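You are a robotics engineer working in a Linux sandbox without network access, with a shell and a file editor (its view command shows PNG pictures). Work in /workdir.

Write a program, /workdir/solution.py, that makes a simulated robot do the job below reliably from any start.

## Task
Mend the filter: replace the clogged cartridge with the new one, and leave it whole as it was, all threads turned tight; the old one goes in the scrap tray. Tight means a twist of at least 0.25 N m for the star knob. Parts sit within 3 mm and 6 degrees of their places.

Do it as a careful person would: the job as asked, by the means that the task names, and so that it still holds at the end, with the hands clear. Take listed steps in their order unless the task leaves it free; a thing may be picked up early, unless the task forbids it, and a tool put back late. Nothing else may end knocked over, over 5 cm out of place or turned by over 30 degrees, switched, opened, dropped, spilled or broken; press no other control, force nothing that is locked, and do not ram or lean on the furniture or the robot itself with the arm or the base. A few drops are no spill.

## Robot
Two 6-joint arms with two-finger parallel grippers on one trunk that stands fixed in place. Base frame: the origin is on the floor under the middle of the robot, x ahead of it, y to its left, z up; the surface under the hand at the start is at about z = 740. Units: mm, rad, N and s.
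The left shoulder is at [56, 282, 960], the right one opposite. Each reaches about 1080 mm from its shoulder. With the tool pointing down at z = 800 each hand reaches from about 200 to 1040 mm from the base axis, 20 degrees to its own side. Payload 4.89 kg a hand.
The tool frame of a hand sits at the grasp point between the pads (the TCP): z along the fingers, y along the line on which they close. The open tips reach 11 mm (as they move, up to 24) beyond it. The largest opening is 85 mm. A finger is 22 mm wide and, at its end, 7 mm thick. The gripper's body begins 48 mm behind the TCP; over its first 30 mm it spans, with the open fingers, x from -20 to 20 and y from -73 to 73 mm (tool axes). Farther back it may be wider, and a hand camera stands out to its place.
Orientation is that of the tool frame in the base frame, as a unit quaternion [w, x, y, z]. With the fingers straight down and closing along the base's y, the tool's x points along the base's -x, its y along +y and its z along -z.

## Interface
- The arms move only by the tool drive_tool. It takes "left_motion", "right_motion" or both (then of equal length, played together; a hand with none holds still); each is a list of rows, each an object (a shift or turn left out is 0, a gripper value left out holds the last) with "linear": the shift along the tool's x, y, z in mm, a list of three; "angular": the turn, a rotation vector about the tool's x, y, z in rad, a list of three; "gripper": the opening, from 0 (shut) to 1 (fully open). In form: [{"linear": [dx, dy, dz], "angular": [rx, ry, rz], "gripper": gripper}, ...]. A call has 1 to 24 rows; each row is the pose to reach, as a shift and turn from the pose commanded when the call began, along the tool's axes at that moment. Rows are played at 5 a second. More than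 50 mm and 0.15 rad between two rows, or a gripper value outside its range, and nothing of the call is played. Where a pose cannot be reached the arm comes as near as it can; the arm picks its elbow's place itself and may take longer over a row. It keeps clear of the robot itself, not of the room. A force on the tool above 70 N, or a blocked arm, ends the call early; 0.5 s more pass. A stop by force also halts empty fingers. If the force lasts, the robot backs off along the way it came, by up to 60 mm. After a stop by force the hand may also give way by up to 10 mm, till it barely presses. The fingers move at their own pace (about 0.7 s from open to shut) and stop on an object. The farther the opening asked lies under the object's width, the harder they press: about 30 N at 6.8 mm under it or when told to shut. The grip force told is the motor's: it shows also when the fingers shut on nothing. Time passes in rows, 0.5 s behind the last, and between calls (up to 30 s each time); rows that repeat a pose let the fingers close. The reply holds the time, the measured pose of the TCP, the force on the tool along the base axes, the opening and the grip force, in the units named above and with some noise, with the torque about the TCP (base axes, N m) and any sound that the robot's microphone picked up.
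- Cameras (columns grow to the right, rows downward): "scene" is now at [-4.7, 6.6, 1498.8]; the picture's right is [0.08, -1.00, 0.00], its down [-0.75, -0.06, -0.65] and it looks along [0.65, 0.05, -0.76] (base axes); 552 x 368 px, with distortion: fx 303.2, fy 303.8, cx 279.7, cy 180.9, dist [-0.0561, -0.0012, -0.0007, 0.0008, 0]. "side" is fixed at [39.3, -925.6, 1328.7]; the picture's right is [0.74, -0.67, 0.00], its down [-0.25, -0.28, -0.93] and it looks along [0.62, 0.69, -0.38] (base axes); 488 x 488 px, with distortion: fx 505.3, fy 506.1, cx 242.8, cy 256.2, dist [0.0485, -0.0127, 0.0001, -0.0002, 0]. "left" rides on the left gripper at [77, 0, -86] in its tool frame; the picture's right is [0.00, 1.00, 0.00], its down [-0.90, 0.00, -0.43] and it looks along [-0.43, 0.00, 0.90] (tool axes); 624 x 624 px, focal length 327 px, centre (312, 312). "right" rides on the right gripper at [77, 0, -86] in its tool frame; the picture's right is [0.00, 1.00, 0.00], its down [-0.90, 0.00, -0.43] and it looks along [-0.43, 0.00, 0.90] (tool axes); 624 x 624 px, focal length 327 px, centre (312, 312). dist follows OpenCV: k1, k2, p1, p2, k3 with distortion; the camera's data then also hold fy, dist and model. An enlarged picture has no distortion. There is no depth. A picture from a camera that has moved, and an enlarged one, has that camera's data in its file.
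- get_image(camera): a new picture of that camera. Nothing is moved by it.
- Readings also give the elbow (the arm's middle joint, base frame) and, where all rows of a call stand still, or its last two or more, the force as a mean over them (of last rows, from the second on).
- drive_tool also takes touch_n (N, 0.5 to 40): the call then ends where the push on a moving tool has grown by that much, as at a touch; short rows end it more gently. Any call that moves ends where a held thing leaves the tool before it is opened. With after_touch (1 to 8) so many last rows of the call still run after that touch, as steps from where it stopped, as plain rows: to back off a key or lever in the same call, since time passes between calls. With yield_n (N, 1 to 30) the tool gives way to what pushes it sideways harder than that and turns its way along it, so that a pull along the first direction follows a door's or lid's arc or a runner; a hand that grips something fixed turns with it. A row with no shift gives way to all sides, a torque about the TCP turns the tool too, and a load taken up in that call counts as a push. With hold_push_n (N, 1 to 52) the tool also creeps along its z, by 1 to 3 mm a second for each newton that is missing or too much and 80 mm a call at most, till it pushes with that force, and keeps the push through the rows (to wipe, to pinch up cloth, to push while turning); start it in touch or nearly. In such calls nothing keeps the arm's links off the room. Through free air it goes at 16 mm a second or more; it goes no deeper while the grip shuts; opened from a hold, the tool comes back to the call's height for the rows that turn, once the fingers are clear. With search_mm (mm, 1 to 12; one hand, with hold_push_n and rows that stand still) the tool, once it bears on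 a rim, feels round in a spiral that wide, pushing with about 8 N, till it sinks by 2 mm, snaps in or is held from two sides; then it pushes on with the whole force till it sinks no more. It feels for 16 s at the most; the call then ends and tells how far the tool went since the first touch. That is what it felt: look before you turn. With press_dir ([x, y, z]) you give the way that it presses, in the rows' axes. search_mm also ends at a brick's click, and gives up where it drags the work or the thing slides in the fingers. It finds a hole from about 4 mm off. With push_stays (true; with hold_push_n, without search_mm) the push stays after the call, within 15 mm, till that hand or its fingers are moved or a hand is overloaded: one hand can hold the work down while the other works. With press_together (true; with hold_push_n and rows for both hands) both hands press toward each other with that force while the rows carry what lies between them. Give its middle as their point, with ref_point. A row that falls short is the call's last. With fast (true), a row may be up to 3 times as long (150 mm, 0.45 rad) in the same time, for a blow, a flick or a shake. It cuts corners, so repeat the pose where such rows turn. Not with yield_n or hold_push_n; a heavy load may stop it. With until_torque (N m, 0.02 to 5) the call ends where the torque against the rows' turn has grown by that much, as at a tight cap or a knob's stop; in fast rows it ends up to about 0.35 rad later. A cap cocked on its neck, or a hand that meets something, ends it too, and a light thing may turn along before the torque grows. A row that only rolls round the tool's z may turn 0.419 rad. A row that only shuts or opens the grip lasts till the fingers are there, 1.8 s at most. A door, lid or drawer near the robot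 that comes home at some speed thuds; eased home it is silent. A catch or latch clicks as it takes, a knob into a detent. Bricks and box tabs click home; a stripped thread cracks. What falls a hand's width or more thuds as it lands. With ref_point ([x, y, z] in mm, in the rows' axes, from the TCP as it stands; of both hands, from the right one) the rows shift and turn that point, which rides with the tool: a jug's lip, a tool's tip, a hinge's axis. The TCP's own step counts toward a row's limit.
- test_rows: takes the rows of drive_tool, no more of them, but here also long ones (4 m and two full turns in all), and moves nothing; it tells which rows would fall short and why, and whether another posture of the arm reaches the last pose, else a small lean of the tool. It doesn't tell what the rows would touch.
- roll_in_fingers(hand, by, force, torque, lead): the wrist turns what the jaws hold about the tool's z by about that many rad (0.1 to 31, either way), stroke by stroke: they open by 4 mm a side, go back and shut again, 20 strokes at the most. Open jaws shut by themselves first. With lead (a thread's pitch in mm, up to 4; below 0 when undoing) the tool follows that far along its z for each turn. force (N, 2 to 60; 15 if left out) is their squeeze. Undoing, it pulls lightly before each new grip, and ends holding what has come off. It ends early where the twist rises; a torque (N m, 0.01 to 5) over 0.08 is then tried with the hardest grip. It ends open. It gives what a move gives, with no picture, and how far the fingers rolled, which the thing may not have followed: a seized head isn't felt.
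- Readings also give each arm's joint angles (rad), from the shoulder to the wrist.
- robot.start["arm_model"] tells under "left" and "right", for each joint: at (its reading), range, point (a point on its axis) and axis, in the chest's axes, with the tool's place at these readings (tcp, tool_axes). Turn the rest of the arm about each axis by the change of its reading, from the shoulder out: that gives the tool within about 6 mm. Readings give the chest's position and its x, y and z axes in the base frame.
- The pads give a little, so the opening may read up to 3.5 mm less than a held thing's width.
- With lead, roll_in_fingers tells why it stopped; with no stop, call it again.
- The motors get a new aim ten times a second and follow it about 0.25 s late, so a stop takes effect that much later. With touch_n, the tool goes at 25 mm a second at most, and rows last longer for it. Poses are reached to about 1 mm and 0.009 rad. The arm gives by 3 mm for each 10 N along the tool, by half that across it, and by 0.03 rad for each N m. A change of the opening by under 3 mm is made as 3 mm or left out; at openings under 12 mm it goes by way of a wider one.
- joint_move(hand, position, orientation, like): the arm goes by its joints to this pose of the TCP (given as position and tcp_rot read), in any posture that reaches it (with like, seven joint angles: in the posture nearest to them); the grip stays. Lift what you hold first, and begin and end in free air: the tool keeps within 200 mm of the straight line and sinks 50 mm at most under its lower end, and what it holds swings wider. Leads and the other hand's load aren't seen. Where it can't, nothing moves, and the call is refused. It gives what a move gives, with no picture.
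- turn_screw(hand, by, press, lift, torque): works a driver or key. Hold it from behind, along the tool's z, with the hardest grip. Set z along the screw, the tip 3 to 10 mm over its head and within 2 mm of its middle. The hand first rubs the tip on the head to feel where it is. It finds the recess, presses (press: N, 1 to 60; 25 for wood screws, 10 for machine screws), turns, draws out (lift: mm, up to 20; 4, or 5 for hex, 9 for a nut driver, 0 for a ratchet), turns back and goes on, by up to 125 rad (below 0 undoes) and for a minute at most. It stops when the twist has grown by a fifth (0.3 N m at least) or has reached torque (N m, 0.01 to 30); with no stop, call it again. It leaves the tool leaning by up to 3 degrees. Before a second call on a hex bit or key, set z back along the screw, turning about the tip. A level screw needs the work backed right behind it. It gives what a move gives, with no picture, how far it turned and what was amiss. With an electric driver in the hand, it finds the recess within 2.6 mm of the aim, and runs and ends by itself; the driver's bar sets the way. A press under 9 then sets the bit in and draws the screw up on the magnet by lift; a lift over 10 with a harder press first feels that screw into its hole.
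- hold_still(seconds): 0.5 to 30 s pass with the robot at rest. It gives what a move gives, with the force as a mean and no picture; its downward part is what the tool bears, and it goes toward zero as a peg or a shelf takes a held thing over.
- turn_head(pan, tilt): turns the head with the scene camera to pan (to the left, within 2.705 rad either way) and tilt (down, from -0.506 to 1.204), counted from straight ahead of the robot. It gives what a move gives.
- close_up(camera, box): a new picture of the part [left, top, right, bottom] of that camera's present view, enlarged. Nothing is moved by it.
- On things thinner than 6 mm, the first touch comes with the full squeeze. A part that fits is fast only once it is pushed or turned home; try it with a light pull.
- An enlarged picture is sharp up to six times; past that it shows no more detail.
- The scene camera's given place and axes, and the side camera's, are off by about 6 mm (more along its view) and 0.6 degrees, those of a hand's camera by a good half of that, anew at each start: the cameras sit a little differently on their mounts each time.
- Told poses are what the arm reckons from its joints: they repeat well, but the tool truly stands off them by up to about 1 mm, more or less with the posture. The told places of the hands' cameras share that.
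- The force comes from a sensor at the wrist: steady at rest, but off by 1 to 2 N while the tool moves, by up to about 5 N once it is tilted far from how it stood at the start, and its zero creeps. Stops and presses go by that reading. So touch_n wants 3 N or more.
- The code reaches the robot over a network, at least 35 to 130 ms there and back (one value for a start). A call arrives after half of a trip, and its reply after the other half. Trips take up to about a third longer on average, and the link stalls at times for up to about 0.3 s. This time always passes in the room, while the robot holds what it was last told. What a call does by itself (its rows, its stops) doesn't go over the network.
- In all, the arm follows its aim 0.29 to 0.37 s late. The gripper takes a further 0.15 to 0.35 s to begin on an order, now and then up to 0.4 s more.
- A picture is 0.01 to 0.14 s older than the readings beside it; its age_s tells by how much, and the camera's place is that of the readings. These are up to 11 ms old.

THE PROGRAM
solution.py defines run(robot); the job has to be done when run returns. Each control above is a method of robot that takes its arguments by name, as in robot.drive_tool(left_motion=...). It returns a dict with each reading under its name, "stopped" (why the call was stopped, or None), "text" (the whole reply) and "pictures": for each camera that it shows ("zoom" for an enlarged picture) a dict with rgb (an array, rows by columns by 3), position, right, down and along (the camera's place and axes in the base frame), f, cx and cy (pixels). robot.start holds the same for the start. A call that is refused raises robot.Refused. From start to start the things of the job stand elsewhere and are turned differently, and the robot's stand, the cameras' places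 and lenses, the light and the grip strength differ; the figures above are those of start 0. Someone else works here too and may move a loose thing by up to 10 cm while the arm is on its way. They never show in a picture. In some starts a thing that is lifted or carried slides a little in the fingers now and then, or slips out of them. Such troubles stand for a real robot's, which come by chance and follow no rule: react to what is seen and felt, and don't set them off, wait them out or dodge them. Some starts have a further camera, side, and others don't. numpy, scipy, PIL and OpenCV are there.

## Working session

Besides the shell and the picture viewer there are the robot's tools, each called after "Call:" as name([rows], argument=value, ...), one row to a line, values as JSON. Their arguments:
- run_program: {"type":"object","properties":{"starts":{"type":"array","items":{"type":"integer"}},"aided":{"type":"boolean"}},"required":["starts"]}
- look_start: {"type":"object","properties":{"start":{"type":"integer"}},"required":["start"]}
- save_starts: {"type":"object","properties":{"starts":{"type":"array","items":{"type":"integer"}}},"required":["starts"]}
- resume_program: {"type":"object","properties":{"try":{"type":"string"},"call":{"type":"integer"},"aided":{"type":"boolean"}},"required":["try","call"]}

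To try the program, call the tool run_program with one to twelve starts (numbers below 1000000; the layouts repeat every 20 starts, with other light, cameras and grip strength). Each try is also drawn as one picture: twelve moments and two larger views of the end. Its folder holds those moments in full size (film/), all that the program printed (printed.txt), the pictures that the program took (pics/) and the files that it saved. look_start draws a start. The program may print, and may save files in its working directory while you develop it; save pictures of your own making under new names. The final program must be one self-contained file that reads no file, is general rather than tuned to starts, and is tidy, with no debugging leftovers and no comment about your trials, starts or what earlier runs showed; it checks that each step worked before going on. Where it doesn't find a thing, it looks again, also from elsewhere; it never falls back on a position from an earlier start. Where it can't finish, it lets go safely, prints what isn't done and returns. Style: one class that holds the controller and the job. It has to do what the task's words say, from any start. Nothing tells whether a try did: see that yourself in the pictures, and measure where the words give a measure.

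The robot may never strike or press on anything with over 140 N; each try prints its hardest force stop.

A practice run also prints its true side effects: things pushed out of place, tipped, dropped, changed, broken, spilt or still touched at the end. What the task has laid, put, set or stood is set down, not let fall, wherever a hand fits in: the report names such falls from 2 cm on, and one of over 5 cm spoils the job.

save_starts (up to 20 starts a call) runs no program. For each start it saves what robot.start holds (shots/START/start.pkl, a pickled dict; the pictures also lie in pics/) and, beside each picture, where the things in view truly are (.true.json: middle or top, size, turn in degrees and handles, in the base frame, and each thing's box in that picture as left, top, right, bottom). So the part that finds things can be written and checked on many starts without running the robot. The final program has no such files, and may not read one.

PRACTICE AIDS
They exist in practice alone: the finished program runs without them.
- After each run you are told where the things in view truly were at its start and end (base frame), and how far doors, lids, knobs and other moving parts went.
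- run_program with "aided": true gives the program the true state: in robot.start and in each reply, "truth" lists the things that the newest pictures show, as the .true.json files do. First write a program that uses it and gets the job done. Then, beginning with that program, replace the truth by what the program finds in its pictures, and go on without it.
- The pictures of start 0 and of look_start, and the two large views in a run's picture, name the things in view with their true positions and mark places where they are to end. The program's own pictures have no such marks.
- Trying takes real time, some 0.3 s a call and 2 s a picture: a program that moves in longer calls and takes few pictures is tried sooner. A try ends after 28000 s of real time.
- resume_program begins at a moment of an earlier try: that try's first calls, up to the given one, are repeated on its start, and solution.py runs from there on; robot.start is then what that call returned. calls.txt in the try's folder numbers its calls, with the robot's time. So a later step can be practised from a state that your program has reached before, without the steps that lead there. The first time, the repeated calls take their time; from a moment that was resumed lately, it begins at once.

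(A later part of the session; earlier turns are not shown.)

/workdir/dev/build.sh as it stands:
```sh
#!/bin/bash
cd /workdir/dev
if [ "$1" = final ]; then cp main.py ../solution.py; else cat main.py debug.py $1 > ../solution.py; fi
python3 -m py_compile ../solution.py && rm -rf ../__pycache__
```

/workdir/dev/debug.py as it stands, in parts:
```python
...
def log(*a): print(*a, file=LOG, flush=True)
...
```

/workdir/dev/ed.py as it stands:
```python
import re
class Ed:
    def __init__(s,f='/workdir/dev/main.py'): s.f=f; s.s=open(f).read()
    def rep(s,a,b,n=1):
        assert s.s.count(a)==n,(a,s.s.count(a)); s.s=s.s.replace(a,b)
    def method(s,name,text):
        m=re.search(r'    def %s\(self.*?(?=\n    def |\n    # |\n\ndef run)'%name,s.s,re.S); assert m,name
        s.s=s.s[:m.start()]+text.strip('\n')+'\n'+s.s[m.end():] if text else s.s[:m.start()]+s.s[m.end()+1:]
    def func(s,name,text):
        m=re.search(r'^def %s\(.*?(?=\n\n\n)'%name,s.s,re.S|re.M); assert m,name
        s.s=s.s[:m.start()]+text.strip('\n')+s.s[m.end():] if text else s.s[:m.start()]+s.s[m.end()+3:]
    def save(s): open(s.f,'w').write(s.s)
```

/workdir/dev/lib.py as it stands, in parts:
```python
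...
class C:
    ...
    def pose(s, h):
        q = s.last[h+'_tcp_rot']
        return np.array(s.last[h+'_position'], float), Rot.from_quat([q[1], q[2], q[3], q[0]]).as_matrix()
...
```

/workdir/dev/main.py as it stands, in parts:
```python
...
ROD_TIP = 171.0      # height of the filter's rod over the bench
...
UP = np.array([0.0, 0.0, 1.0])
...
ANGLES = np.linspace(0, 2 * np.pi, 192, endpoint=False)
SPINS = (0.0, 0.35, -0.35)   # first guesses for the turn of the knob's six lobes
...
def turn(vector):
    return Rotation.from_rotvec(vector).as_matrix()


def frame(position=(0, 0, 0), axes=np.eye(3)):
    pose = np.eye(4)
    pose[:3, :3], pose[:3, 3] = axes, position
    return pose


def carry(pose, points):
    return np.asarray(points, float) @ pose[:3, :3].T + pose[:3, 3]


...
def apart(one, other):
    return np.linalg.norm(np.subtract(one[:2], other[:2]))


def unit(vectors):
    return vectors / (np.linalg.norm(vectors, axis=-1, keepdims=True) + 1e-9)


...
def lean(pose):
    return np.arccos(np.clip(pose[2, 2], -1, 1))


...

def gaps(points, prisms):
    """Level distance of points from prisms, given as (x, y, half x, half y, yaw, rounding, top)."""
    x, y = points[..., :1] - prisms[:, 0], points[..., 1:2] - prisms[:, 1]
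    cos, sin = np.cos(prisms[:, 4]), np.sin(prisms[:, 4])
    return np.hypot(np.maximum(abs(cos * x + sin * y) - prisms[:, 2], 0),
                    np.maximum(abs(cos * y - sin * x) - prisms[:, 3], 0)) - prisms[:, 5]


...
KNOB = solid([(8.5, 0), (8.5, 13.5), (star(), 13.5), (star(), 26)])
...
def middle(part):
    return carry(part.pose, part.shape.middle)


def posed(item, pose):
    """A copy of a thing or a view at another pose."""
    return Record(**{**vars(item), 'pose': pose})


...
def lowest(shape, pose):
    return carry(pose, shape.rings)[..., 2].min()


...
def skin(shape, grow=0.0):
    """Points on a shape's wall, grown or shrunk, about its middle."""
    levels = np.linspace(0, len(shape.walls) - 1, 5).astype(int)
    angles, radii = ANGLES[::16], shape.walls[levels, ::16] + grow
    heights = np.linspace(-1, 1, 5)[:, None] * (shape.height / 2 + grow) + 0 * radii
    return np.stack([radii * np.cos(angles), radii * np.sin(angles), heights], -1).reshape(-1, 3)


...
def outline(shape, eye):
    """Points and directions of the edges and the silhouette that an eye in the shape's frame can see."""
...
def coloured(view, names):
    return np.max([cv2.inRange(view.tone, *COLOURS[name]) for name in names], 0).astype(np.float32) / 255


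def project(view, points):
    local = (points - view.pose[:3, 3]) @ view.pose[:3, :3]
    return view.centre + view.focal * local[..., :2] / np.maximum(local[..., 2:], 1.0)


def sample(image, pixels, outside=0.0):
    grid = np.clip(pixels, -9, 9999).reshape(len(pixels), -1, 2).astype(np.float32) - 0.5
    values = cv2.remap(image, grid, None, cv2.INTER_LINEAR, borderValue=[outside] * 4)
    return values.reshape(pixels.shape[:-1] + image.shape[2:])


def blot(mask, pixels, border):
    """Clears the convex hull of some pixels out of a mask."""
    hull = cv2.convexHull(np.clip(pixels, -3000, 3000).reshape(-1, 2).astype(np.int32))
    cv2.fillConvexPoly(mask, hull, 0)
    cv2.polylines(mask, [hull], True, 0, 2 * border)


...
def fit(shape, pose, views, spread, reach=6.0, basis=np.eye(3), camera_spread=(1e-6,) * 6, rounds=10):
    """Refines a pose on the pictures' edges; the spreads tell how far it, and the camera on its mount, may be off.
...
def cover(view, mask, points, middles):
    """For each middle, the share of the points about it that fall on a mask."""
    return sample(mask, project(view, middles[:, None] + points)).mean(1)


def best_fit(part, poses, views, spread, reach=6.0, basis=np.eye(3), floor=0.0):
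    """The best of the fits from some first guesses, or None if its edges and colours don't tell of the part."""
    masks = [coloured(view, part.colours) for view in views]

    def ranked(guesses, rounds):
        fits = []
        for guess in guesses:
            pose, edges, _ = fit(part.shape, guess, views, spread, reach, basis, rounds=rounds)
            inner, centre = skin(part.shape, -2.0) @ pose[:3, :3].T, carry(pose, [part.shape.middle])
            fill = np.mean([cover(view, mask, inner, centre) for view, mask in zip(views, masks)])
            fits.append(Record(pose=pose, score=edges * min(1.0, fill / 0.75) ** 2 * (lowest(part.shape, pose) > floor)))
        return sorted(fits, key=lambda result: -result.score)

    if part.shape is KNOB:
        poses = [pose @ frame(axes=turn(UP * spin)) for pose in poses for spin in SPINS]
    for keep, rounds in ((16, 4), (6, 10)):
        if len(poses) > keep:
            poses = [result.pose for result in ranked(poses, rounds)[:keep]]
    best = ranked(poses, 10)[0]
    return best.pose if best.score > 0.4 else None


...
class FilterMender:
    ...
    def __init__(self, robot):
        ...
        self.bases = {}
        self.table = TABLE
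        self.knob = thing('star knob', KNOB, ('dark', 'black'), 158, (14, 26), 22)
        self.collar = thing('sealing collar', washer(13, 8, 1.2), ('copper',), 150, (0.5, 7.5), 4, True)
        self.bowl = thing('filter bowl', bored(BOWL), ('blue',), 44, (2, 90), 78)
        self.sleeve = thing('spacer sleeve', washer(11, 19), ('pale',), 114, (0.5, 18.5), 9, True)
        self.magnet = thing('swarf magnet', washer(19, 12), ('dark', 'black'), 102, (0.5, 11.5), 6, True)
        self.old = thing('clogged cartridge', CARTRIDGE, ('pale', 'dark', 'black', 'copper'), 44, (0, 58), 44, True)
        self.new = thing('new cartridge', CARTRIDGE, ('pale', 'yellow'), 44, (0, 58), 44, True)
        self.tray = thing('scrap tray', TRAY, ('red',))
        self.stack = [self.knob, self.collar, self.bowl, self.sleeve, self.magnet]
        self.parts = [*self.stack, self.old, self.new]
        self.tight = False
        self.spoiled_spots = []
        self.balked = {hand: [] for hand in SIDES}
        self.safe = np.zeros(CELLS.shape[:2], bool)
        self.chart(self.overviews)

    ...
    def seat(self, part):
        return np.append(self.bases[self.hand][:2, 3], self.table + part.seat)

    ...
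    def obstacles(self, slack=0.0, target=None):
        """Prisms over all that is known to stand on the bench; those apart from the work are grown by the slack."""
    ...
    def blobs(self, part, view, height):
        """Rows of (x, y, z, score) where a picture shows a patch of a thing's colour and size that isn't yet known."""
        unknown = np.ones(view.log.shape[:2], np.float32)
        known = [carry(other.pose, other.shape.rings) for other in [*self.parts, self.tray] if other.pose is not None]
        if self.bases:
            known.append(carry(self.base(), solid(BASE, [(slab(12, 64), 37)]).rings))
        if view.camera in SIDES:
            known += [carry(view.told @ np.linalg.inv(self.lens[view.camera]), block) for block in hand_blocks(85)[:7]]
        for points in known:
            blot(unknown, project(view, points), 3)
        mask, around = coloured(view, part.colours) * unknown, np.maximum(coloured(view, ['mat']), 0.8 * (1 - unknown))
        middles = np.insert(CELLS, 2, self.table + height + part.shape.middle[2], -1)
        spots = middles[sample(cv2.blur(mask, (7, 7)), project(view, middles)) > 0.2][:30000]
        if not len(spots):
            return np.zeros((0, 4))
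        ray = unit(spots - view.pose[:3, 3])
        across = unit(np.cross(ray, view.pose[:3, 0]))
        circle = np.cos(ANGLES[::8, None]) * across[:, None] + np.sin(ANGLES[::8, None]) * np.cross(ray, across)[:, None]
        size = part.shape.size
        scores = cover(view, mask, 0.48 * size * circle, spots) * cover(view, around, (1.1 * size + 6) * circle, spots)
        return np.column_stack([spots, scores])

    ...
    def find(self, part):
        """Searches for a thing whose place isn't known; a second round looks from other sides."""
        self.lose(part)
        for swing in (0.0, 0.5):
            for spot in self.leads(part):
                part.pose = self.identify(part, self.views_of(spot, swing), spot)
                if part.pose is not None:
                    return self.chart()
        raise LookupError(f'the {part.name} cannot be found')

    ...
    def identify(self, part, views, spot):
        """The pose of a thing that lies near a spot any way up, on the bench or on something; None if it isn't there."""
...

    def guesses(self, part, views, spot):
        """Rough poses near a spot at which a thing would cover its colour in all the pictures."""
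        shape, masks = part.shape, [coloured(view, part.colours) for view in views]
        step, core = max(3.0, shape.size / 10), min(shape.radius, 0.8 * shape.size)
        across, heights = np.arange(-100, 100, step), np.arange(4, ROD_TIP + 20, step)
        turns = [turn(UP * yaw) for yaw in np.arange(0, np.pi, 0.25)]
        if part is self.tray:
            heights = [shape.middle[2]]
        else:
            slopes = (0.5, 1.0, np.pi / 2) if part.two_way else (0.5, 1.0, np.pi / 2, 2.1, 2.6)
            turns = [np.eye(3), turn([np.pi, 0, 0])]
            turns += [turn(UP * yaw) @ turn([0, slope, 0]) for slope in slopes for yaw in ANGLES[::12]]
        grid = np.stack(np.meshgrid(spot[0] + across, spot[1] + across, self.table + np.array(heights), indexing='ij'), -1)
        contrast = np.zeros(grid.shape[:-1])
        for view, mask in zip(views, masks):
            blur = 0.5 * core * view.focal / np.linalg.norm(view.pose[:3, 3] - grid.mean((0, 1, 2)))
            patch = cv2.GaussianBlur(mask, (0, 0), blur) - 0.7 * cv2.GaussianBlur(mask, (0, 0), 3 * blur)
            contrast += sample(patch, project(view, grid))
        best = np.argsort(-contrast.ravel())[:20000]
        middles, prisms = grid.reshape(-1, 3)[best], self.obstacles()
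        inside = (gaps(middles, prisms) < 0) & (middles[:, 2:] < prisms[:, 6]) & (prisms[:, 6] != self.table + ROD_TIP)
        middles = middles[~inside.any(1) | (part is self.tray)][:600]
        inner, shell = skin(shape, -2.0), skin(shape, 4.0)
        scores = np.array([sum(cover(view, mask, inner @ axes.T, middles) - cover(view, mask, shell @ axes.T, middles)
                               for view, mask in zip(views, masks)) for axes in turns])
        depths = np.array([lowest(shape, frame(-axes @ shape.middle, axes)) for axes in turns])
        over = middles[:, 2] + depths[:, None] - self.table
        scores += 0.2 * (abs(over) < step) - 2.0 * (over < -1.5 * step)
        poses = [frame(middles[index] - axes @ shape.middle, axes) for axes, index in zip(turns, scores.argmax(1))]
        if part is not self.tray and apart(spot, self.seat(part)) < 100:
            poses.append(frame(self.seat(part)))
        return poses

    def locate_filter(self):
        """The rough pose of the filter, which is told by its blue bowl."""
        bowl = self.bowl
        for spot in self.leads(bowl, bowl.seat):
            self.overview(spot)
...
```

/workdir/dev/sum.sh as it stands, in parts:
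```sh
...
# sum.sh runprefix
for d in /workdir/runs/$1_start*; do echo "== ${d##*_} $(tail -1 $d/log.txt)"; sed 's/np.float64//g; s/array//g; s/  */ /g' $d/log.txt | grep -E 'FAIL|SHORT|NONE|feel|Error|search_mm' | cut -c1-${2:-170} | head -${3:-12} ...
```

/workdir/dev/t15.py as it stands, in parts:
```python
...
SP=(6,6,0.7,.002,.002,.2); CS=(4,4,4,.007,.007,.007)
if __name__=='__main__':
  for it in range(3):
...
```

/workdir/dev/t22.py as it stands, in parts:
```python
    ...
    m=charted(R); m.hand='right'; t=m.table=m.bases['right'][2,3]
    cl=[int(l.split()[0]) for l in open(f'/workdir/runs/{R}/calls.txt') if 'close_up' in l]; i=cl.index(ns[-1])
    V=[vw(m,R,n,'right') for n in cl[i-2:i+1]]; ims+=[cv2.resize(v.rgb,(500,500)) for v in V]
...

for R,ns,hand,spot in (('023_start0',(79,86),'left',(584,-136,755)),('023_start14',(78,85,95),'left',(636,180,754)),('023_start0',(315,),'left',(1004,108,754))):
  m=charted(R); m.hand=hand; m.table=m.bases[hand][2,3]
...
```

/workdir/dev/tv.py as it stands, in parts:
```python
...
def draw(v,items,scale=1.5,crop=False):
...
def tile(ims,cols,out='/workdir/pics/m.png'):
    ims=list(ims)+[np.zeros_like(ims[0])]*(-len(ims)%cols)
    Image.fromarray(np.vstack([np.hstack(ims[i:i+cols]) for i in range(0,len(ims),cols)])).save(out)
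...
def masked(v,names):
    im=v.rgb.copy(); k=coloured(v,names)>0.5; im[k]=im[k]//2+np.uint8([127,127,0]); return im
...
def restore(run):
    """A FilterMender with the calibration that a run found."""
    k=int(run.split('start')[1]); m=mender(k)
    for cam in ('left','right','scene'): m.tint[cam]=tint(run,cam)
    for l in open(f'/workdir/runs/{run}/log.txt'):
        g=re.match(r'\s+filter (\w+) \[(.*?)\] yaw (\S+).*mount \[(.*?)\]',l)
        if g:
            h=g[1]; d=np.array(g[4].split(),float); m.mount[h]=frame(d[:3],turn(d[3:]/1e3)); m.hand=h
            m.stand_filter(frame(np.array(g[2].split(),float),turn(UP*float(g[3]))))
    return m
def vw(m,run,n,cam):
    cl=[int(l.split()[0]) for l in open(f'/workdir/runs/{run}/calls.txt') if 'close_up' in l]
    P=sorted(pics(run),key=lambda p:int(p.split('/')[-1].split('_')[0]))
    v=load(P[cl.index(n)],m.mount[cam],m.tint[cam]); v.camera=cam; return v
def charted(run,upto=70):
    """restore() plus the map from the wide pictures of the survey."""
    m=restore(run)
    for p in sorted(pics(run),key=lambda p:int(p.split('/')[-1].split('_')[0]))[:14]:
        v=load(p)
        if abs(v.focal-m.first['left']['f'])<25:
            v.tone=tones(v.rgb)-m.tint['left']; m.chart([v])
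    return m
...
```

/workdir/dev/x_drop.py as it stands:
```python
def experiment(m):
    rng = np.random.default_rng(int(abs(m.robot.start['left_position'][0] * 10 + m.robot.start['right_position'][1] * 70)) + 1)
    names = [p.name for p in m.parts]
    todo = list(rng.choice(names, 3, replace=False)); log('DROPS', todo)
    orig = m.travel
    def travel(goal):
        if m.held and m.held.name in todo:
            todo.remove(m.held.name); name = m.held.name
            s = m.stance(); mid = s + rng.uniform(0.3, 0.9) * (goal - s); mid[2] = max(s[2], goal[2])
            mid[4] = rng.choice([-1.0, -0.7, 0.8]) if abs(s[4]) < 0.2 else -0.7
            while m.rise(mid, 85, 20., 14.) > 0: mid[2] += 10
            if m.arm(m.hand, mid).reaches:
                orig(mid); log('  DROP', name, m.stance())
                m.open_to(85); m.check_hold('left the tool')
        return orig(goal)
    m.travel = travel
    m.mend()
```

```bash
cd /workdir/dev; cat > t23.py <<'E'
from tv import *
ims=[]
for R,n,hand,spot in (('023_start0',79,'left',(584,-132,755)),('023_start14',78,'left',(638,181,754))):
    m=charted(R); m.hand=hand; m.table=m.bases[hand][2,3]
    cl=[int(l.split()[0]) for l in open(f'/workdir/runs/{R}/calls.txt') if 'close_up' in l]; i=cl.index(n)
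    V=[vw(m,R,n,hand) for n in cl[i-2:i+1]]; p=m.knob; p.pose=None
    G=m.guesses(p,V,np.array(spot)); print('guess',carry(G[1],KNOB.middle),m.table)
    res=[]
    for s in SPINS:
        g=frame(np.array([spot[0],spot[1],m.table+26]),turn([np.pi,0,0])@turn(UP*s)); q,e,_=fit(KNOB,g,V,(6,6,6,.3,.3,.3),4.0); res.append((e,q))
        print(carry(q,KNOB.middle),q[:3,2],round(e,2),[cover(v,coloured(v,p.colours),skin(KNOB,-2.0)@q[:3,:3].T,carry(q,[KNOB.middle])) for v in V])
    q=max(res,key=lambda r:r[0])[1]
    ims+=[draw(v,[(KNOB,q)],3,300) for v in V]
    ims+=[draw(posed(Record(**{**vars(v),'rgb':masked(v,p.colours)}),v.pose),[(KNOB,q)],3,300) for v in V]
tile(ims,6)
E
python3 t23.py
```

```text
guess [ 586.   -136.    755.12] 742.12
[ 584.34 -131.71  753.23] [ 0.   -0.03 -1.  ] 0.43 [array([0.91], dtype=float32), array([0.9], dtype=float32), array([0.91], dtype=float32)]
[ 584.46 -131.73  753.12] [ 0.01 -0.02 -1.  ] 0.41 [array([0.91], dtype=float32), array([0.92], dtype=float32), array([0.92], dtype=float32)]
[ 584.3  -131.48  753.91] [-0.   -0.01 -1.  ] 0.7 [array([0.94], dtype=float32), array([0.98], dtype=float32), array([0.95], dtype=float32)]
guess [646. 180. 754.] 741.0
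[639.42 181.95 753.01] [ 0.01  0.02 -1.  ] 0.67 [array([0.94], dtype=float32), array([0.98], dtype=float32), array([0.97], dtype=float32)]
[639.51 181.82 752.21] [ 0.   -0.01 -1.  ] 0.39 [array([0.93], dtype=float32), array([0.93], dtype=float32), array([0.95], dtype=float32)]
[639.42 181.95 753.02] [ 0.01  0.02 -1.  ] 0.67 [array([0.94], dtype=float32), array([0.98], dtype=float32), array([0.97], dtype=float32)]
```

View /workdir/pics/m.png

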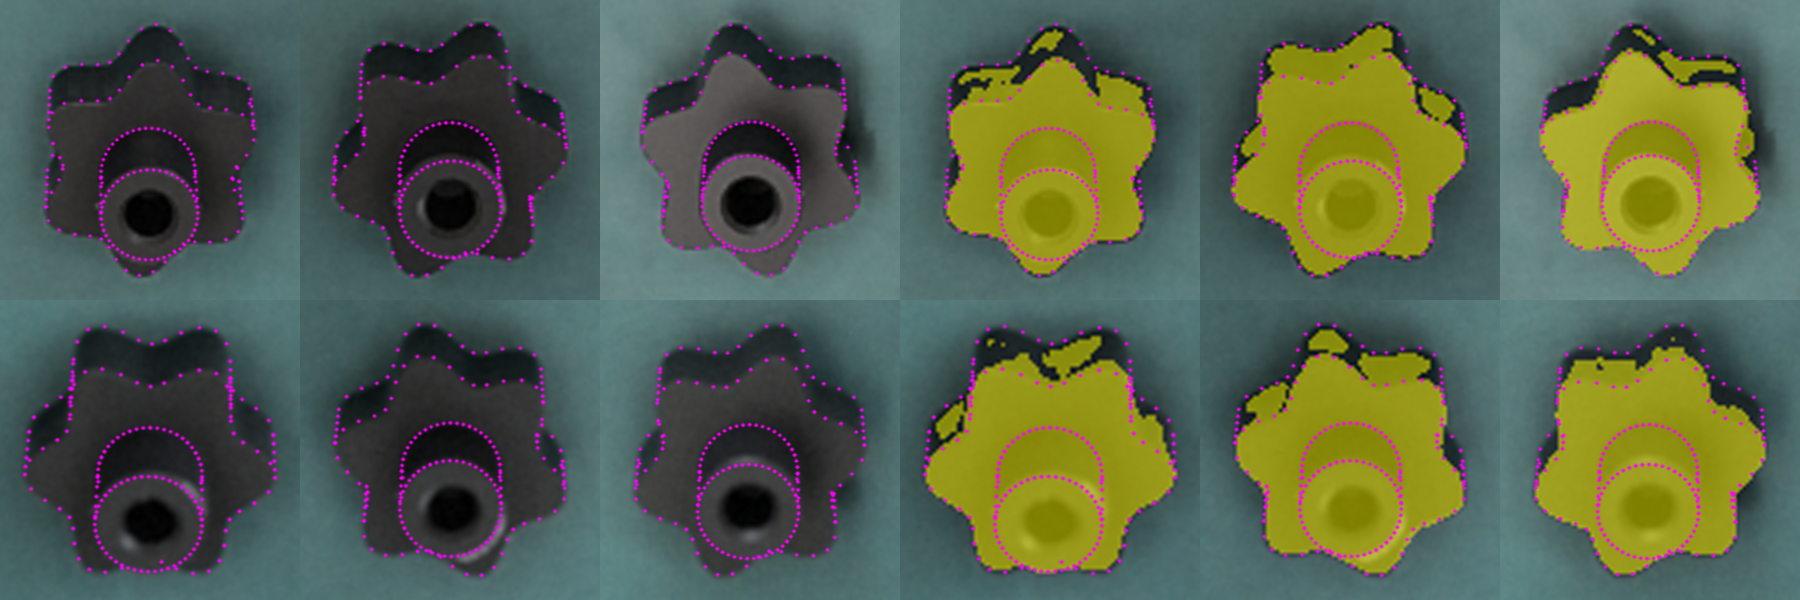

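```bash
cd /workdir/dev; cat > bench.py <<'E'
from tv import *
import time
def cases(prefixes,skip=('scrap tray',)):
    out=[]
    for f in sorted(sum([glob.glob(f'/workdir/runs/{p}*/log.txt') for p in prefixes],[])):
        R=f.split('/')[-2]; L=open(f).read().split('\n'); seen={}
        for i,l in enumerate(L):
            g=re.match(r'\s+fit (.*?) ([23]) (OK|NONE) .*fill \S+ \[(.*?)\] lean \S+ err \[(.*?)\] tilt (\d+) n (\d+)',l)
            if not g or g[1] in skip: continue
            s=[x for x in L[:i] if 'views_of' in x][-1]; spot=np.array(re.search(r'\[(.*?)\]',s)[1].split(),float)
            T=np.array(g[4].split(),float)-np.array(g[5].split(),float)
            hand=[x for x in L[i+1:]+[s] if x.endswith(('left','right'))][0].split()[-1]
            key=(g[1],tuple(np.round(T/10)))
            if abs(T-spot)[:2].max()<90 and seen.get(key,0)<(1 if g[6]=='0' else 2) and not (g[1]=='new cartridge' and int(g[7])<60):
                seen[key]=seen.get(key,0)+1; out.append((R,int(g[7]),int(g[2]),hand,g[1],spot,T,int(g[6])))
    return out
def setup(c):
    R,n,k,hand,name,spot,T,tilt=c
    m=restore(R); m.hand=hand; m.table=m.bases[hand][2,3]
    cl=[int(l.split()[0]) for l in open(f'/workdir/runs/{R}/calls.txt') if 'close_up' in l]; i=cl.index(n)
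    V=[vw(m,R,x,hand) for x in cl[i-k+1:i+1]]
    p=[q for q in m.parts if q.name==name][0]
    for q in m.stack: q.pose=None
    p.pose=None
    return m,p,V
def one(c):
    R,n,k,hand,name,spot,T,tilt=c
    m,p,V=setup(c); t=time.process_time(); pose=m.identify(p,V,spot); t=time.process_time()-t
    if pose is None: return f'BAD {R} {n} {name} tilt {tilt} none'
    e=np.linalg.norm(carry(pose,p.shape.middle)-T); a=np.degrees(lean(pose)); da=min(abs(a-tilt),abs(180-a-tilt) if p.two_way else 999)
    return f"{'ok ' if e<5 and da<6 else 'BAD'} {R} {n} {name} tilt {tilt} got {a:.0f} err {e:.1f} edges {fit(p.shape,pose,V,(1,1,1,.01,.01,.1),2)[1]:.2f} cpu {t:.0f}"
if __name__=='__main__':
    from multiprocessing import Pool
    cv2.setNumThreads(1)
    C=cases(sys.argv[1].split(','))
    with Pool(2) as P: r=P.map(one,C,1)
    print('\n'.join(x for x in r if len(sys.argv)>2 or x.startswith('BAD'))); print(sum(x.startswith('ok') for x in r),len(r))
E
python3 - <<'E'
from ed import Ed
e=Ed()
e.rep('''    def ranked(guesses, rounds):''','''    def ranked(guesses, width, rounds):''')
e.rep("fit(part.shape, guess, views, spread, reach, basis, rounds=rounds)","fit(part.shape, guess, views, spread, width, basis, rounds=rounds)")
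e.rep('''    for keep, rounds in ((16, 4), (6, 10)):
        if len(poses) > keep:
            poses = [result.pose for result in ranked(poses, rounds)[:keep]]
    best = ranked(poses, 10)[0]''','''    for keep, width, rounds in ((16, 1.7 * reach, 6), (6, reach, 10)):
        if len(poses) > keep:
            poses = [result.pose for result in ranked(poses, width, rounds)[:keep]]
    best = ranked(poses, reach, 10)[0]''')
e.save()
E
OMP_NUM_THREADS=1 OPENBLAS_NUM_THREADS=1 python3 bench.py 022,023 all
```

```text
ok  022_start11 105 filter bowl tilt 0 got 0 err 1.5 edges 0.50 cpu 9
ok  022_start12 104 filter bowl tilt 0 got 0 err 1.8 edges 0.54 cpu 9
ok  022_start5 124 spacer sleeve tilt 90 got 89 err 2.1 edges 0.61 cpu 6
ok  022_start5 183 spacer sleeve tilt 90 got 89 err 2.2 edges 0.62 cpu 6
ok  022_start7 196 spacer sleeve tilt 0 got 0 err 2.3 edges 0.63 cpu 6
ok  022_start8 167 new cartridge tilt 0 got 0 err 1.2 edges 0.63 cpu 6
ok  022_start8 221 swarf magnet tilt 0 got 0 err 1.7 edges 0.62 cpu 6
BAD 023_start0 79 star knob tilt 180 none
ok  023_start0 86 star knob tilt 180 got 179 err 2.6 edges 0.71 cpu 13
ok  023_start0 124 filter bowl tilt 90 got 90 err 2.5 edges 0.62 cpu 7
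ok  023_start0 315 star knob tilt 52 got 52 err 2.4 edges 0.66 cpu 12
ok  023_start0 323 star knob tilt 52 got 52 err 2.4 edges 0.68 cpu 10
ok  023_start12 93 sealing collar tilt 180 got 0 err 2.3 edges 0.72 cpu 6
ok  023_start12 150 spacer sleeve tilt 90 got 89 err 1.1 edges 0.54 cpu 5
ok  023_start12 175 spacer sleeve tilt 180 got 0 err 1.8 edges 0.57 cpu 6
BAD 023_start12 220 clogged cartridge tilt 90 none
ok  023_start12 267 new cartridge tilt 0 got 0 err 2.0 edges 0.75 cpu 6
BAD 023_start14 78 star knob tilt 180 none
BAD 023_start14 95 star knob tilt 180 none
ok  023_start15 139 swarf magnet tilt 180 got 0 err 1.1 edges 0.63 cpu 6
ok  023_start15 236 filter bowl tilt 0 got 0 err 1.1 edges 0.63 cpu 9
ok  023_start17 110 filter bowl tilt 90 got 91 err 1.7 edges 0.51 cpu 9
ok  023_start17 119 filter bowl tilt 90 got 90 err 1.3 edges 0.51 cpu 9
ok  023_start19 104 filter bowl tilt 0 got 0 err 2.7 edges 0.48 cpu 9
ok  023_start3 78 star knob tilt 0 got 0 err 1.7 edges 0.73 cpu 12
ok  023_start3 146 swarf magnet tilt 180 got 0 err 2.2 edges 0.53 cpu 6
ok  023_start3 175 new cartridge tilt 0 got 0 err 1.6 edges 0.68 cpu 7
BAD 023_start4 123 spacer sleeve tilt 90 none
ok  023_start5 95 sealing collar tilt 0 got 0 err 1.9 edges 0.66 cpu 6
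ok  023_start5 132 spacer sleeve tilt 90 got 89 err 2.1 edges 0.63 cpu 6
ok  023_start5 141 spacer sleeve tilt 90 got 89 err 1.9 edges 0.62 cpu 6
26 31
```

```bash
cd /workdir/dev; grep -A3 'n 21[0-9] ' ../runs/023_start12/log.txt | cut -c1-170 | head -8; cat > t24.py <<'E'
from bench import *
C=[c for c in cases(['023']) if (c[0][-2:],c[1]) in (('t0',79),('14',78),('14',95),('12',220))]
ims=[]
for c in C:
    m,p,V=setup(c); G=m.guesses(p,V,c[5]); print(c[0],c[1],c[6],'guess',carry(G[1],p.shape.middle))
    if p is m.old:
        ims=[v.rgb for v in V]; print([ (carry(g,p.shape.middle)-c[6]).round().tolist() for g in G[34:42]]); continue
    for reach,rounds,sp in ((4,10,.3),(7,6,.3),(7,6,.02),(7,10,.02),(10,10,.02)):
        r=[fit(KNOB,G[1]@frame(axes=turn(UP*s)),V,(6,6,6,sp,sp,.3),reach,rounds=rounds) for s in SPINS]
        print(reach,rounds,sp,[(round(e,2),(carry(q,KNOB.middle)-c[6]).round().tolist()) for q,e,_ in r])
tile(ims,3)
E
python3 t24.py | sed 's/np.float64//g'
```

```text
 recover t 666.1 n 210 right
bring clogged cartridge tray t 666.1 n 210 right
 find clogged cartridge t 666.1 n 210 right
 views_of [640.   192.   769.98] 0.0 t 669.7 n 213 right
    fit clogged cartridge 3 OK edges 0.55 fill 0.86 [642.87 200.02 762.97] lean 1.583 err [-0.13  0.02 -0.03] tilt 90 n 220 cpu 4.1
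  plan clogged cartridge tray -> ('left', array([641.4 , 219.48, 772.16,  -1.5 ,   0.6 ]), np.float64(62.0), 'bench') cpu 0.1
    fit clogged cartridge 1 OK edges 0.78 fill 0.81 [642.76 201.22 764.34] lean 1.569 err [-0.24  1.22  1.34] tilt 90 n 226 cpu 0.1
023_start0 79 [ 583. -132.  753.] guess [ 589.   -134.    755.12]
4 10 0.3 [((0.25), [6.0, -2.0, 2.0]), ((0.25), [6.0, -2.0, 2.0]), ((0.25), [6.0, -2.0, 3.0])]
7 6 0.3 [((0.25), [5.0, -1.0, 2.0]), ((0.24), [5.0, -1.0, 2.0]), ((0.23), [5.0, -1.0, 3.0])]
7 6 0.02 [((0.27), [5.0, -1.0, 2.0]), ((0.23), [5.0, -1.0, 2.0]), ((0.24), [5.0, -1.0, 3.0])]
7 10 0.02 [((0.28), [5.0, -1.0, 2.0]), ((0.28), [5.0, -0.0, 2.0]), ((0.26), [5.0, -1.0, 2.0])]
10 10 0.02 [((0.27), [3.0, -0.0, 3.0]), ((0.65), [1.0, 0.0, 1.0]), ((0.71), [1.0, 1.0, 1.0])]
023_start12 220 [643. 200. 763.] guess [643.64 199.34 771.22]
[[12.0, -1.0, 5.0], [1.0, -1.0, 5.0], [-3.0, 3.0, 5.0], [4.0, -1.0, 5.0], [1.0, 3.0, 5.0], [1.0, -1.0, 5.0], [4.0, -1.0, 1.0], [1.0, -1.0, 1.0]]
023_start14 78 [638. 181. 753.] guess [644. 179. 754.]
4 10 0.3 [((0.22), [7.0, -1.0, 1.0]), ((0.22), [6.0, -2.0, 1.0]), ((0.23), [7.0, -0.0, 2.0])]
7 6 0.3 [((0.22), [5.0, -1.0, 1.0]), ((0.23), [5.0, -1.0, 0.0]), ((0.23), [5.0, -0.0, 1.0])]
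7 6 0.02 [((0.23), [5.0, -1.0, 1.0]), ((0.22), [5.0, -1.0, 1.0]), ((0.24), [6.0, -0.0, 1.0])]
7 10 0.02 [((0.23), [5.0, -0.0, 1.0]), ((0.24), [5.0, -1.0, 0.0]), ((0.24), [6.0, -0.0, 1.0])]
10 10 0.02 [((0.67), [1.0, 1.0, 0.0]), ((0.25), [4.0, 1.0, -1.0]), ((0.67), [1.0, 1.0, -0.0])]
023_start14 95 [638. 181. 753.] guess [646. 181. 754.]
4 10 0.3 [((0.21), [8.0, -1.0, 1.0]), ((0.23), [7.0, 1.0, 2.0]), ((0.23), [8.0, 0.0, 2.0])]
7 6 0.3 [((0.21), [7.0, -0.0, -1.0]), ((0.21), [7.0, 1.0, -0.0]), ((0.21), [8.0, 0.0, 1.0])]
7 6 0.02 [((0.21), [7.0, -0.0, -1.0]), ((0.2), [7.0, 1.0, 0.0]), ((0.2), [7.0, 0.0, 1.0])]
7 10 0.02 [((0.24), [7.0, -1.0, -1.0]), ((0.23), [7.0, 1.0, -0.0]), ((0.2), [7.0, 0.0, 1.0])]
10 10 0.02 [((0.26), [6.0, -0.0, -1.0]), ((0.25), [6.0, 1.0, -1.0]), ((0.67), [2.0, 1.0, -0.0])]
```

View /workdir/pics/m.png

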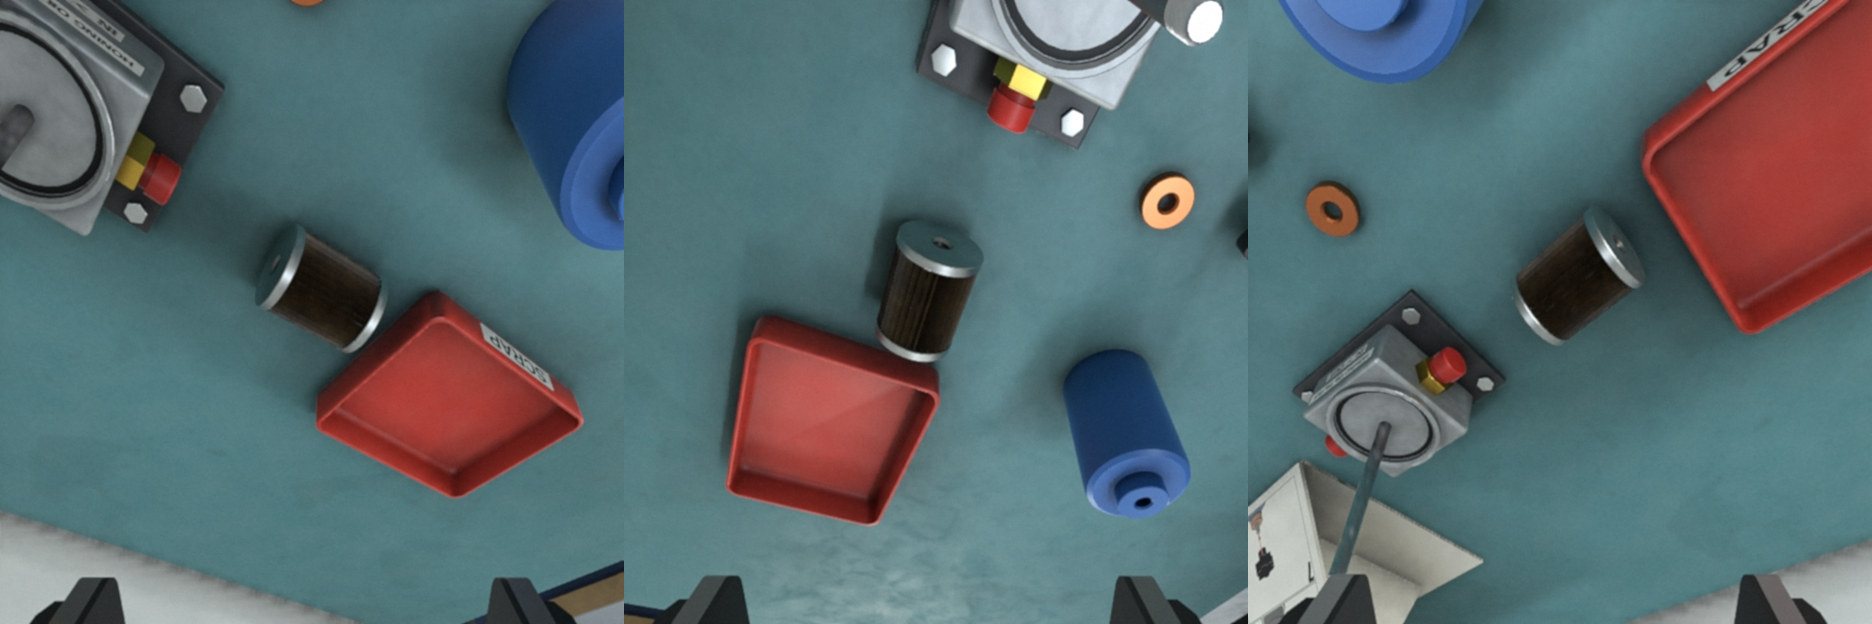

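```bash
cd /workdir/dev; python3 - <<'E'
from ed import Ed
e=Ed('bench.py')
e.rep("hand=[x for x in L[i+1:]+[s] if x.endswith(('left','right'))][0].split()[-1]","""hand=s.split()[-1]; sh={'left':(56,282),'right':(56,-282)}
            if apart(spot,sh[hand])>860: hand=min(sh,key=lambda h:apart(spot,sh[h]))""")
e.save()
e=Ed()
e.rep('''def blot(mask''','''def edge_map(view, blur):
    """Where a picture has edges, spread by so many pixels."""
    image = cv2.GaussianBlur(view.log, (0, 0), 1.2)
    steep = sum(np.sum(cv2.Sobel(image, -1, *order, scale=0.25) ** 2, -1) for order in ((1, 0), (0, 1)))
    return cv2.GaussianBlur(steep / (steep + 0.15 ** 2), (0, 0), blur)


def blot(mask''')
e.method('guesses','''
    def guesses(self, part, views, spot):
        """For each of many ways up, the pose near a spot at which a thing best fits the colours and edges seen."""
        shape, masks = part.shape, [coloured(view, part.colours) for view in views]
        step, core = max(2.5, shape.size / 10), min(shape.radius, 0.8 * shape.size)
        across, heights = np.arange(-100, 100, step), np.arange(4, ROD_TIP + 20, step)
        turns = [turn(UP * yaw) for yaw in np.arange(0, np.pi, 0.25)]
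        if part is self.tray:
            heights = [shape.middle[2]]
        else:
            slopes = (0.5, 1.0, np.pi / 2) if part.two_way else (0.5, 1.0, np.pi / 2, 2.1, 2.6)
            turns = [np.eye(3), turn([np.pi, 0, 0])]
            turns += [turn(UP * yaw) @ turn([0, slope, 0]) for slope in slopes for yaw in ANGLES[::12]]
        grid = np.stack(np.meshgrid(spot[0] + across, spot[1] + across, self.table + np.array(heights), indexing='ij'), -1)
        contrast, edges = np.zeros(grid.shape[:-1]), []
        for view, mask in zip(views, masks):
            scale = view.focal / np.linalg.norm(view.pose[:3, 3] - grid.mean((0, 1, 2)))
            near, far = (cv2.GaussianBlur(mask, (0, 0), width * core * scale) for width in (0.5, 1.5))
            contrast += sample(near - 0.7 * far, project(view, grid))
            edges.append(edge_map(view, 0.3 * step * scale))
        middles, prisms = grid.reshape(-1, 3)[np.argsort(-contrast.ravel())[:20000]], self.obstacles()
        inside = (gaps(middles, prisms) < 0) & (middles[:, 2:] < prisms[:, 6]) & (prisms[:, 6] != self.table + ROD_TIP)
        middles, poses = middles[~inside.any(1) | (part is self.tray)][:1000], []
        for axes in turns:
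            hang = frame(-axes @ shape.middle, axes)
            over = middles[:, 2] + lowest(shape, hang) - self.table
            scores = 0.2 * (abs(over) < step) - 2.0 * (over < -1.5 * step)
            for view, mask, edge in zip(views, masks, edges):
                rim = outline(shape, carry(np.linalg.inv(hang), view.pose[:3, 3] - middles[0]))[0][::2]
                scores += (cover(view, mask, skin(shape, -2.0) @ axes.T, middles)
                           - cover(view, mask, skin(shape, 4.0) @ axes.T, middles)
                           + 2 * cover(view, edge, carry(hang, rim), middles))
            poses.append(frame(middles[scores.argmax()]) @ hang)
        if part is not self.tray and apart(spot, self.seat(part)) < 100:
            poses.append(frame(self.seat(part)))
        return poses
''')
e.rep("((16, 1.7 * reach, 6), (6, reach, 10))","((16, reach, 5), (6, reach, 10))")
e.save()
E
export OMP_NUM_THREADS=1 OPENBLAS_NUM_THREADS=1; python3 bench.py 022,023 all | cut -c1-100 | grep -v 'tilt 0 '
```

```text
ok  022_start5 124 spacer sleeve tilt 90 got 90 err 1.9 edges 0.60 cpu 7
ok  022_start5 183 spacer sleeve tilt 90 got 90 err 2.2 edges 0.62 cpu 7
BAD 023_start0 79 star knob tilt 180 none
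BAD 023_start0 86 star knob tilt 180 none
ok  023_start0 124 filter bowl tilt 90 got 92 err 3.4 edges 0.62 cpu 10
ok  023_start0 315 star knob tilt 52 got 52 err 2.4 edges 0.66 cpu 10
ok  023_start0 323 star knob tilt 52 got 52 err 2.4 edges 0.68 cpu 10
ok  023_start12 93 sealing collar tilt 180 got 0 err 2.3 edges 0.73 cpu 5
ok  023_start12 150 spacer sleeve tilt 90 got 89 err 1.1 edges 0.54 cpu 6
ok  023_start12 175 spacer sleeve tilt 180 got 0 err 1.8 edges 0.57 cpu 6
ok  023_start12 220 clogged cartridge tilt 90 got 89 err 1.3 edges 0.56 cpu 7
ok  023_start14 78 star knob tilt 180 got 179 err 2.2 edges 0.67 cpu 13
ok  023_start14 95 star knob tilt 180 got 179 err 2.4 edges 0.66 cpu 11
ok  023_start15 139 swarf magnet tilt 180 got 0 err 1.1 edges 0.63 cpu 5
ok  023_start17 110 filter bowl tilt 90 got 90 err 1.6 edges 0.51 cpu 8
ok  023_start17 119 filter bowl tilt 90 got 90 err 1.4 edges 0.50 cpu 12
ok  023_start3 146 swarf magnet tilt 180 got 0 err 2.3 edges 0.53 cpu 5
ok  023_start4 123 spacer sleeve tilt 90 got 89 err 1.9 edges 0.60 cpu 7
ok  023_start5 132 spacer sleeve tilt 90 got 90 err 2.1 edges 0.63 cpu 7
ok  023_start5 141 spacer sleeve tilt 90 got 89 err 1.9 edges 0.62 cpu 7
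29 31
```

```bash
cd /workdir/dev; cat > t25.py <<'E'
from bench import *
C=[c for c in cases(['023']) if (c[0][-2:],c[1]) in (('t0',79),('t0',86),('14',78))]
ims=[]
for c in C:
    m,p,V=setup(c); G=m.guesses(p,V,c[5]); print(c[0],c[1],c[6],'guess',carry(G[1],p.shape.middle))
    T=frame(np.array([*(c[6][:2]+1),m.table+26]),turn([np.pi,0,0]))
    for v in V:
        e=edge_map(v,1.5); ims.append(draw(Record(**{**vars(v),'rgb':np.uint8(np.dstack([e*255]*3))}),[(KNOB,G[1])],3,250))
    mid=carry(T,KNOB.middle)+np.array([[dx,0,0] for dx in (-6,-3,0,3,6)]); hang=frame(-T[:3,:3]@KNOB.middle,T[:3,:3])
    for v in V:
        mask=coloured(v,p.colours); rim=outline(KNOB, carry(np.linalg.inv(hang), v.pose[:3, 3] - mid[0]))[0][::2]
        print(cover(v,mask,skin(KNOB,-2.)@T[:3,:3].T,mid),cover(v,mask,skin(KNOB,4.)@T[:3,:3].T,mid),cover(v,edge_map(v,1.5),carry(hang,rim),mid))
tile(ims,9)
E
python3 t25.py | sed 's/np.float64//g'
```

```text
023_start0 79 [ 583. -132.  753.] guess [ 586.5  -133.5   756.12]
[0.82 0.88 0.9  0.91 0.86] [0.65 0.63 0.6  0.52 0.46] [0.37 0.44 0.45 0.42 0.38]
[0.88 0.88 0.9  0.9  0.86] [0.65 0.66 0.6  0.56 0.46] [0.41 0.45 0.48 0.46 0.42]
[0.84 0.9  0.91 0.88 0.86] [0.49 0.57 0.63 0.61 0.62] [0.4  0.45 0.53 0.53 0.49]
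023_start0 86 [ 583. -132.  753.] guess [ 588.39 -130.73  756.12]
[0.83 0.9  0.9  0.9  0.84] [0.64 0.65 0.57 0.55 0.48] [0.36 0.4  0.45 0.46 0.39]
[0.87 0.89 0.84 0.87 0.85] [0.62 0.68 0.7  0.67 0.49] [0.25 0.3  0.32 0.32 0.33]
[0.87 0.92 0.93 0.92 0.86] [0.48 0.58 0.6  0.65 0.65] [0.48 0.54 0.64 0.64 0.56]
023_start14 78 [638. 181. 753.] guess [638.5 182.5 755. ]
[0.85 0.87 0.89 0.88 0.83] [0.66 0.62 0.57 0.51 0.44] [0.43 0.47 0.52 0.47 0.42]
[0.83 0.88 0.9  0.93 0.87] [0.59 0.63 0.57 0.56 0.46] [0.46 0.52 0.56 0.5  0.46]
[0.85 0.92 0.89 0.92 0.87] [0.52 0.55 0.6  0.57 0.51] [0.37 0.4  0.42 0.44 0.44]
```

View /workdir/pics/m.png

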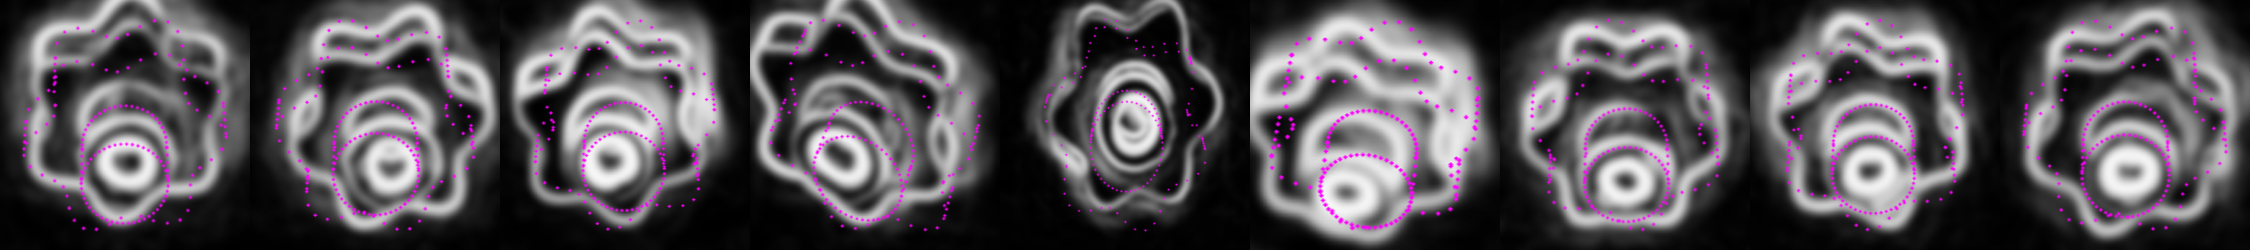

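```bash
cd /workdir/dev; python3 - <<'E'
from ed import Ed
e=Ed()
e.rep('''def gaps(points''','''def circle(rays):
    """Unit vectors all round each ray."""
    rays = unit(rays)[..., None, :]
    across = unit(np.cross(rays, (1.0, 0.0, 0.0)))
    return np.cos(ANGLES[::8, None]) * across + np.sin(ANGLES[::8, None]) * np.cross(rays, across)


def gaps(points''')
e.rep('''        ray = unit(spots - view.pose[:3, 3])
        across = unit(np.cross(ray, view.pose[:3, 0]))
        circle = np.cos(ANGLES[::8, None]) * across[:, None] + np.sin(ANGLES[::8, None]) * np.cross(ray, across)[:, None]
        size = part.shape.size
        scores = cover(view, mask, 0.48 * size * circle, spots) * cover(view, around, (1.1 * size + 6) * circle, spots)
''','''        ways, size = circle(spots - view.pose[:3, 3]), part.shape.size
        scores = cover(view, mask, 0.48 * size * ways, spots) * cover(view, around, (1.1 * size + 6) * ways, spots)
''')
e.rep('''                rim = outline(shape, carry(np.linalg.inv(hang), view.pose[:3, 3] - middles[0]))[0][::2]
                scores += (cover(view, mask, skin(shape, -2.0) @ axes.T, middles)
                           - cover(view, mask, skin(shape, 4.0) @ axes.T, middles)
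                           + 2 * cover(view, edge, carry(hang, rim), middles))
''','''                eye = view.pose[:3, 3] - middles[0]
                rim, ways = carry(hang, outline(shape, carry(np.linalg.inv(hang), eye))[0][::2]), circle(eye)
                halo = rim[(rim @ ways.T).argmax(0)] + 2 * ways
                scores += (cover(view, mask, skin(shape, -2.0) @ axes.T, middles) - cover(view, mask, halo, middles)
                           + 2 * cover(view, edge, rim, middles))
''')
e.save()
E
export OMP_NUM_THREADS=1 OPENBLAS_NUM_THREADS=1; python3 bench.py 022,023
```

```text
31 31
```

```bash
cd /workdir/dev; ./build.sh x_drop.py
```

```text
(no output)
```

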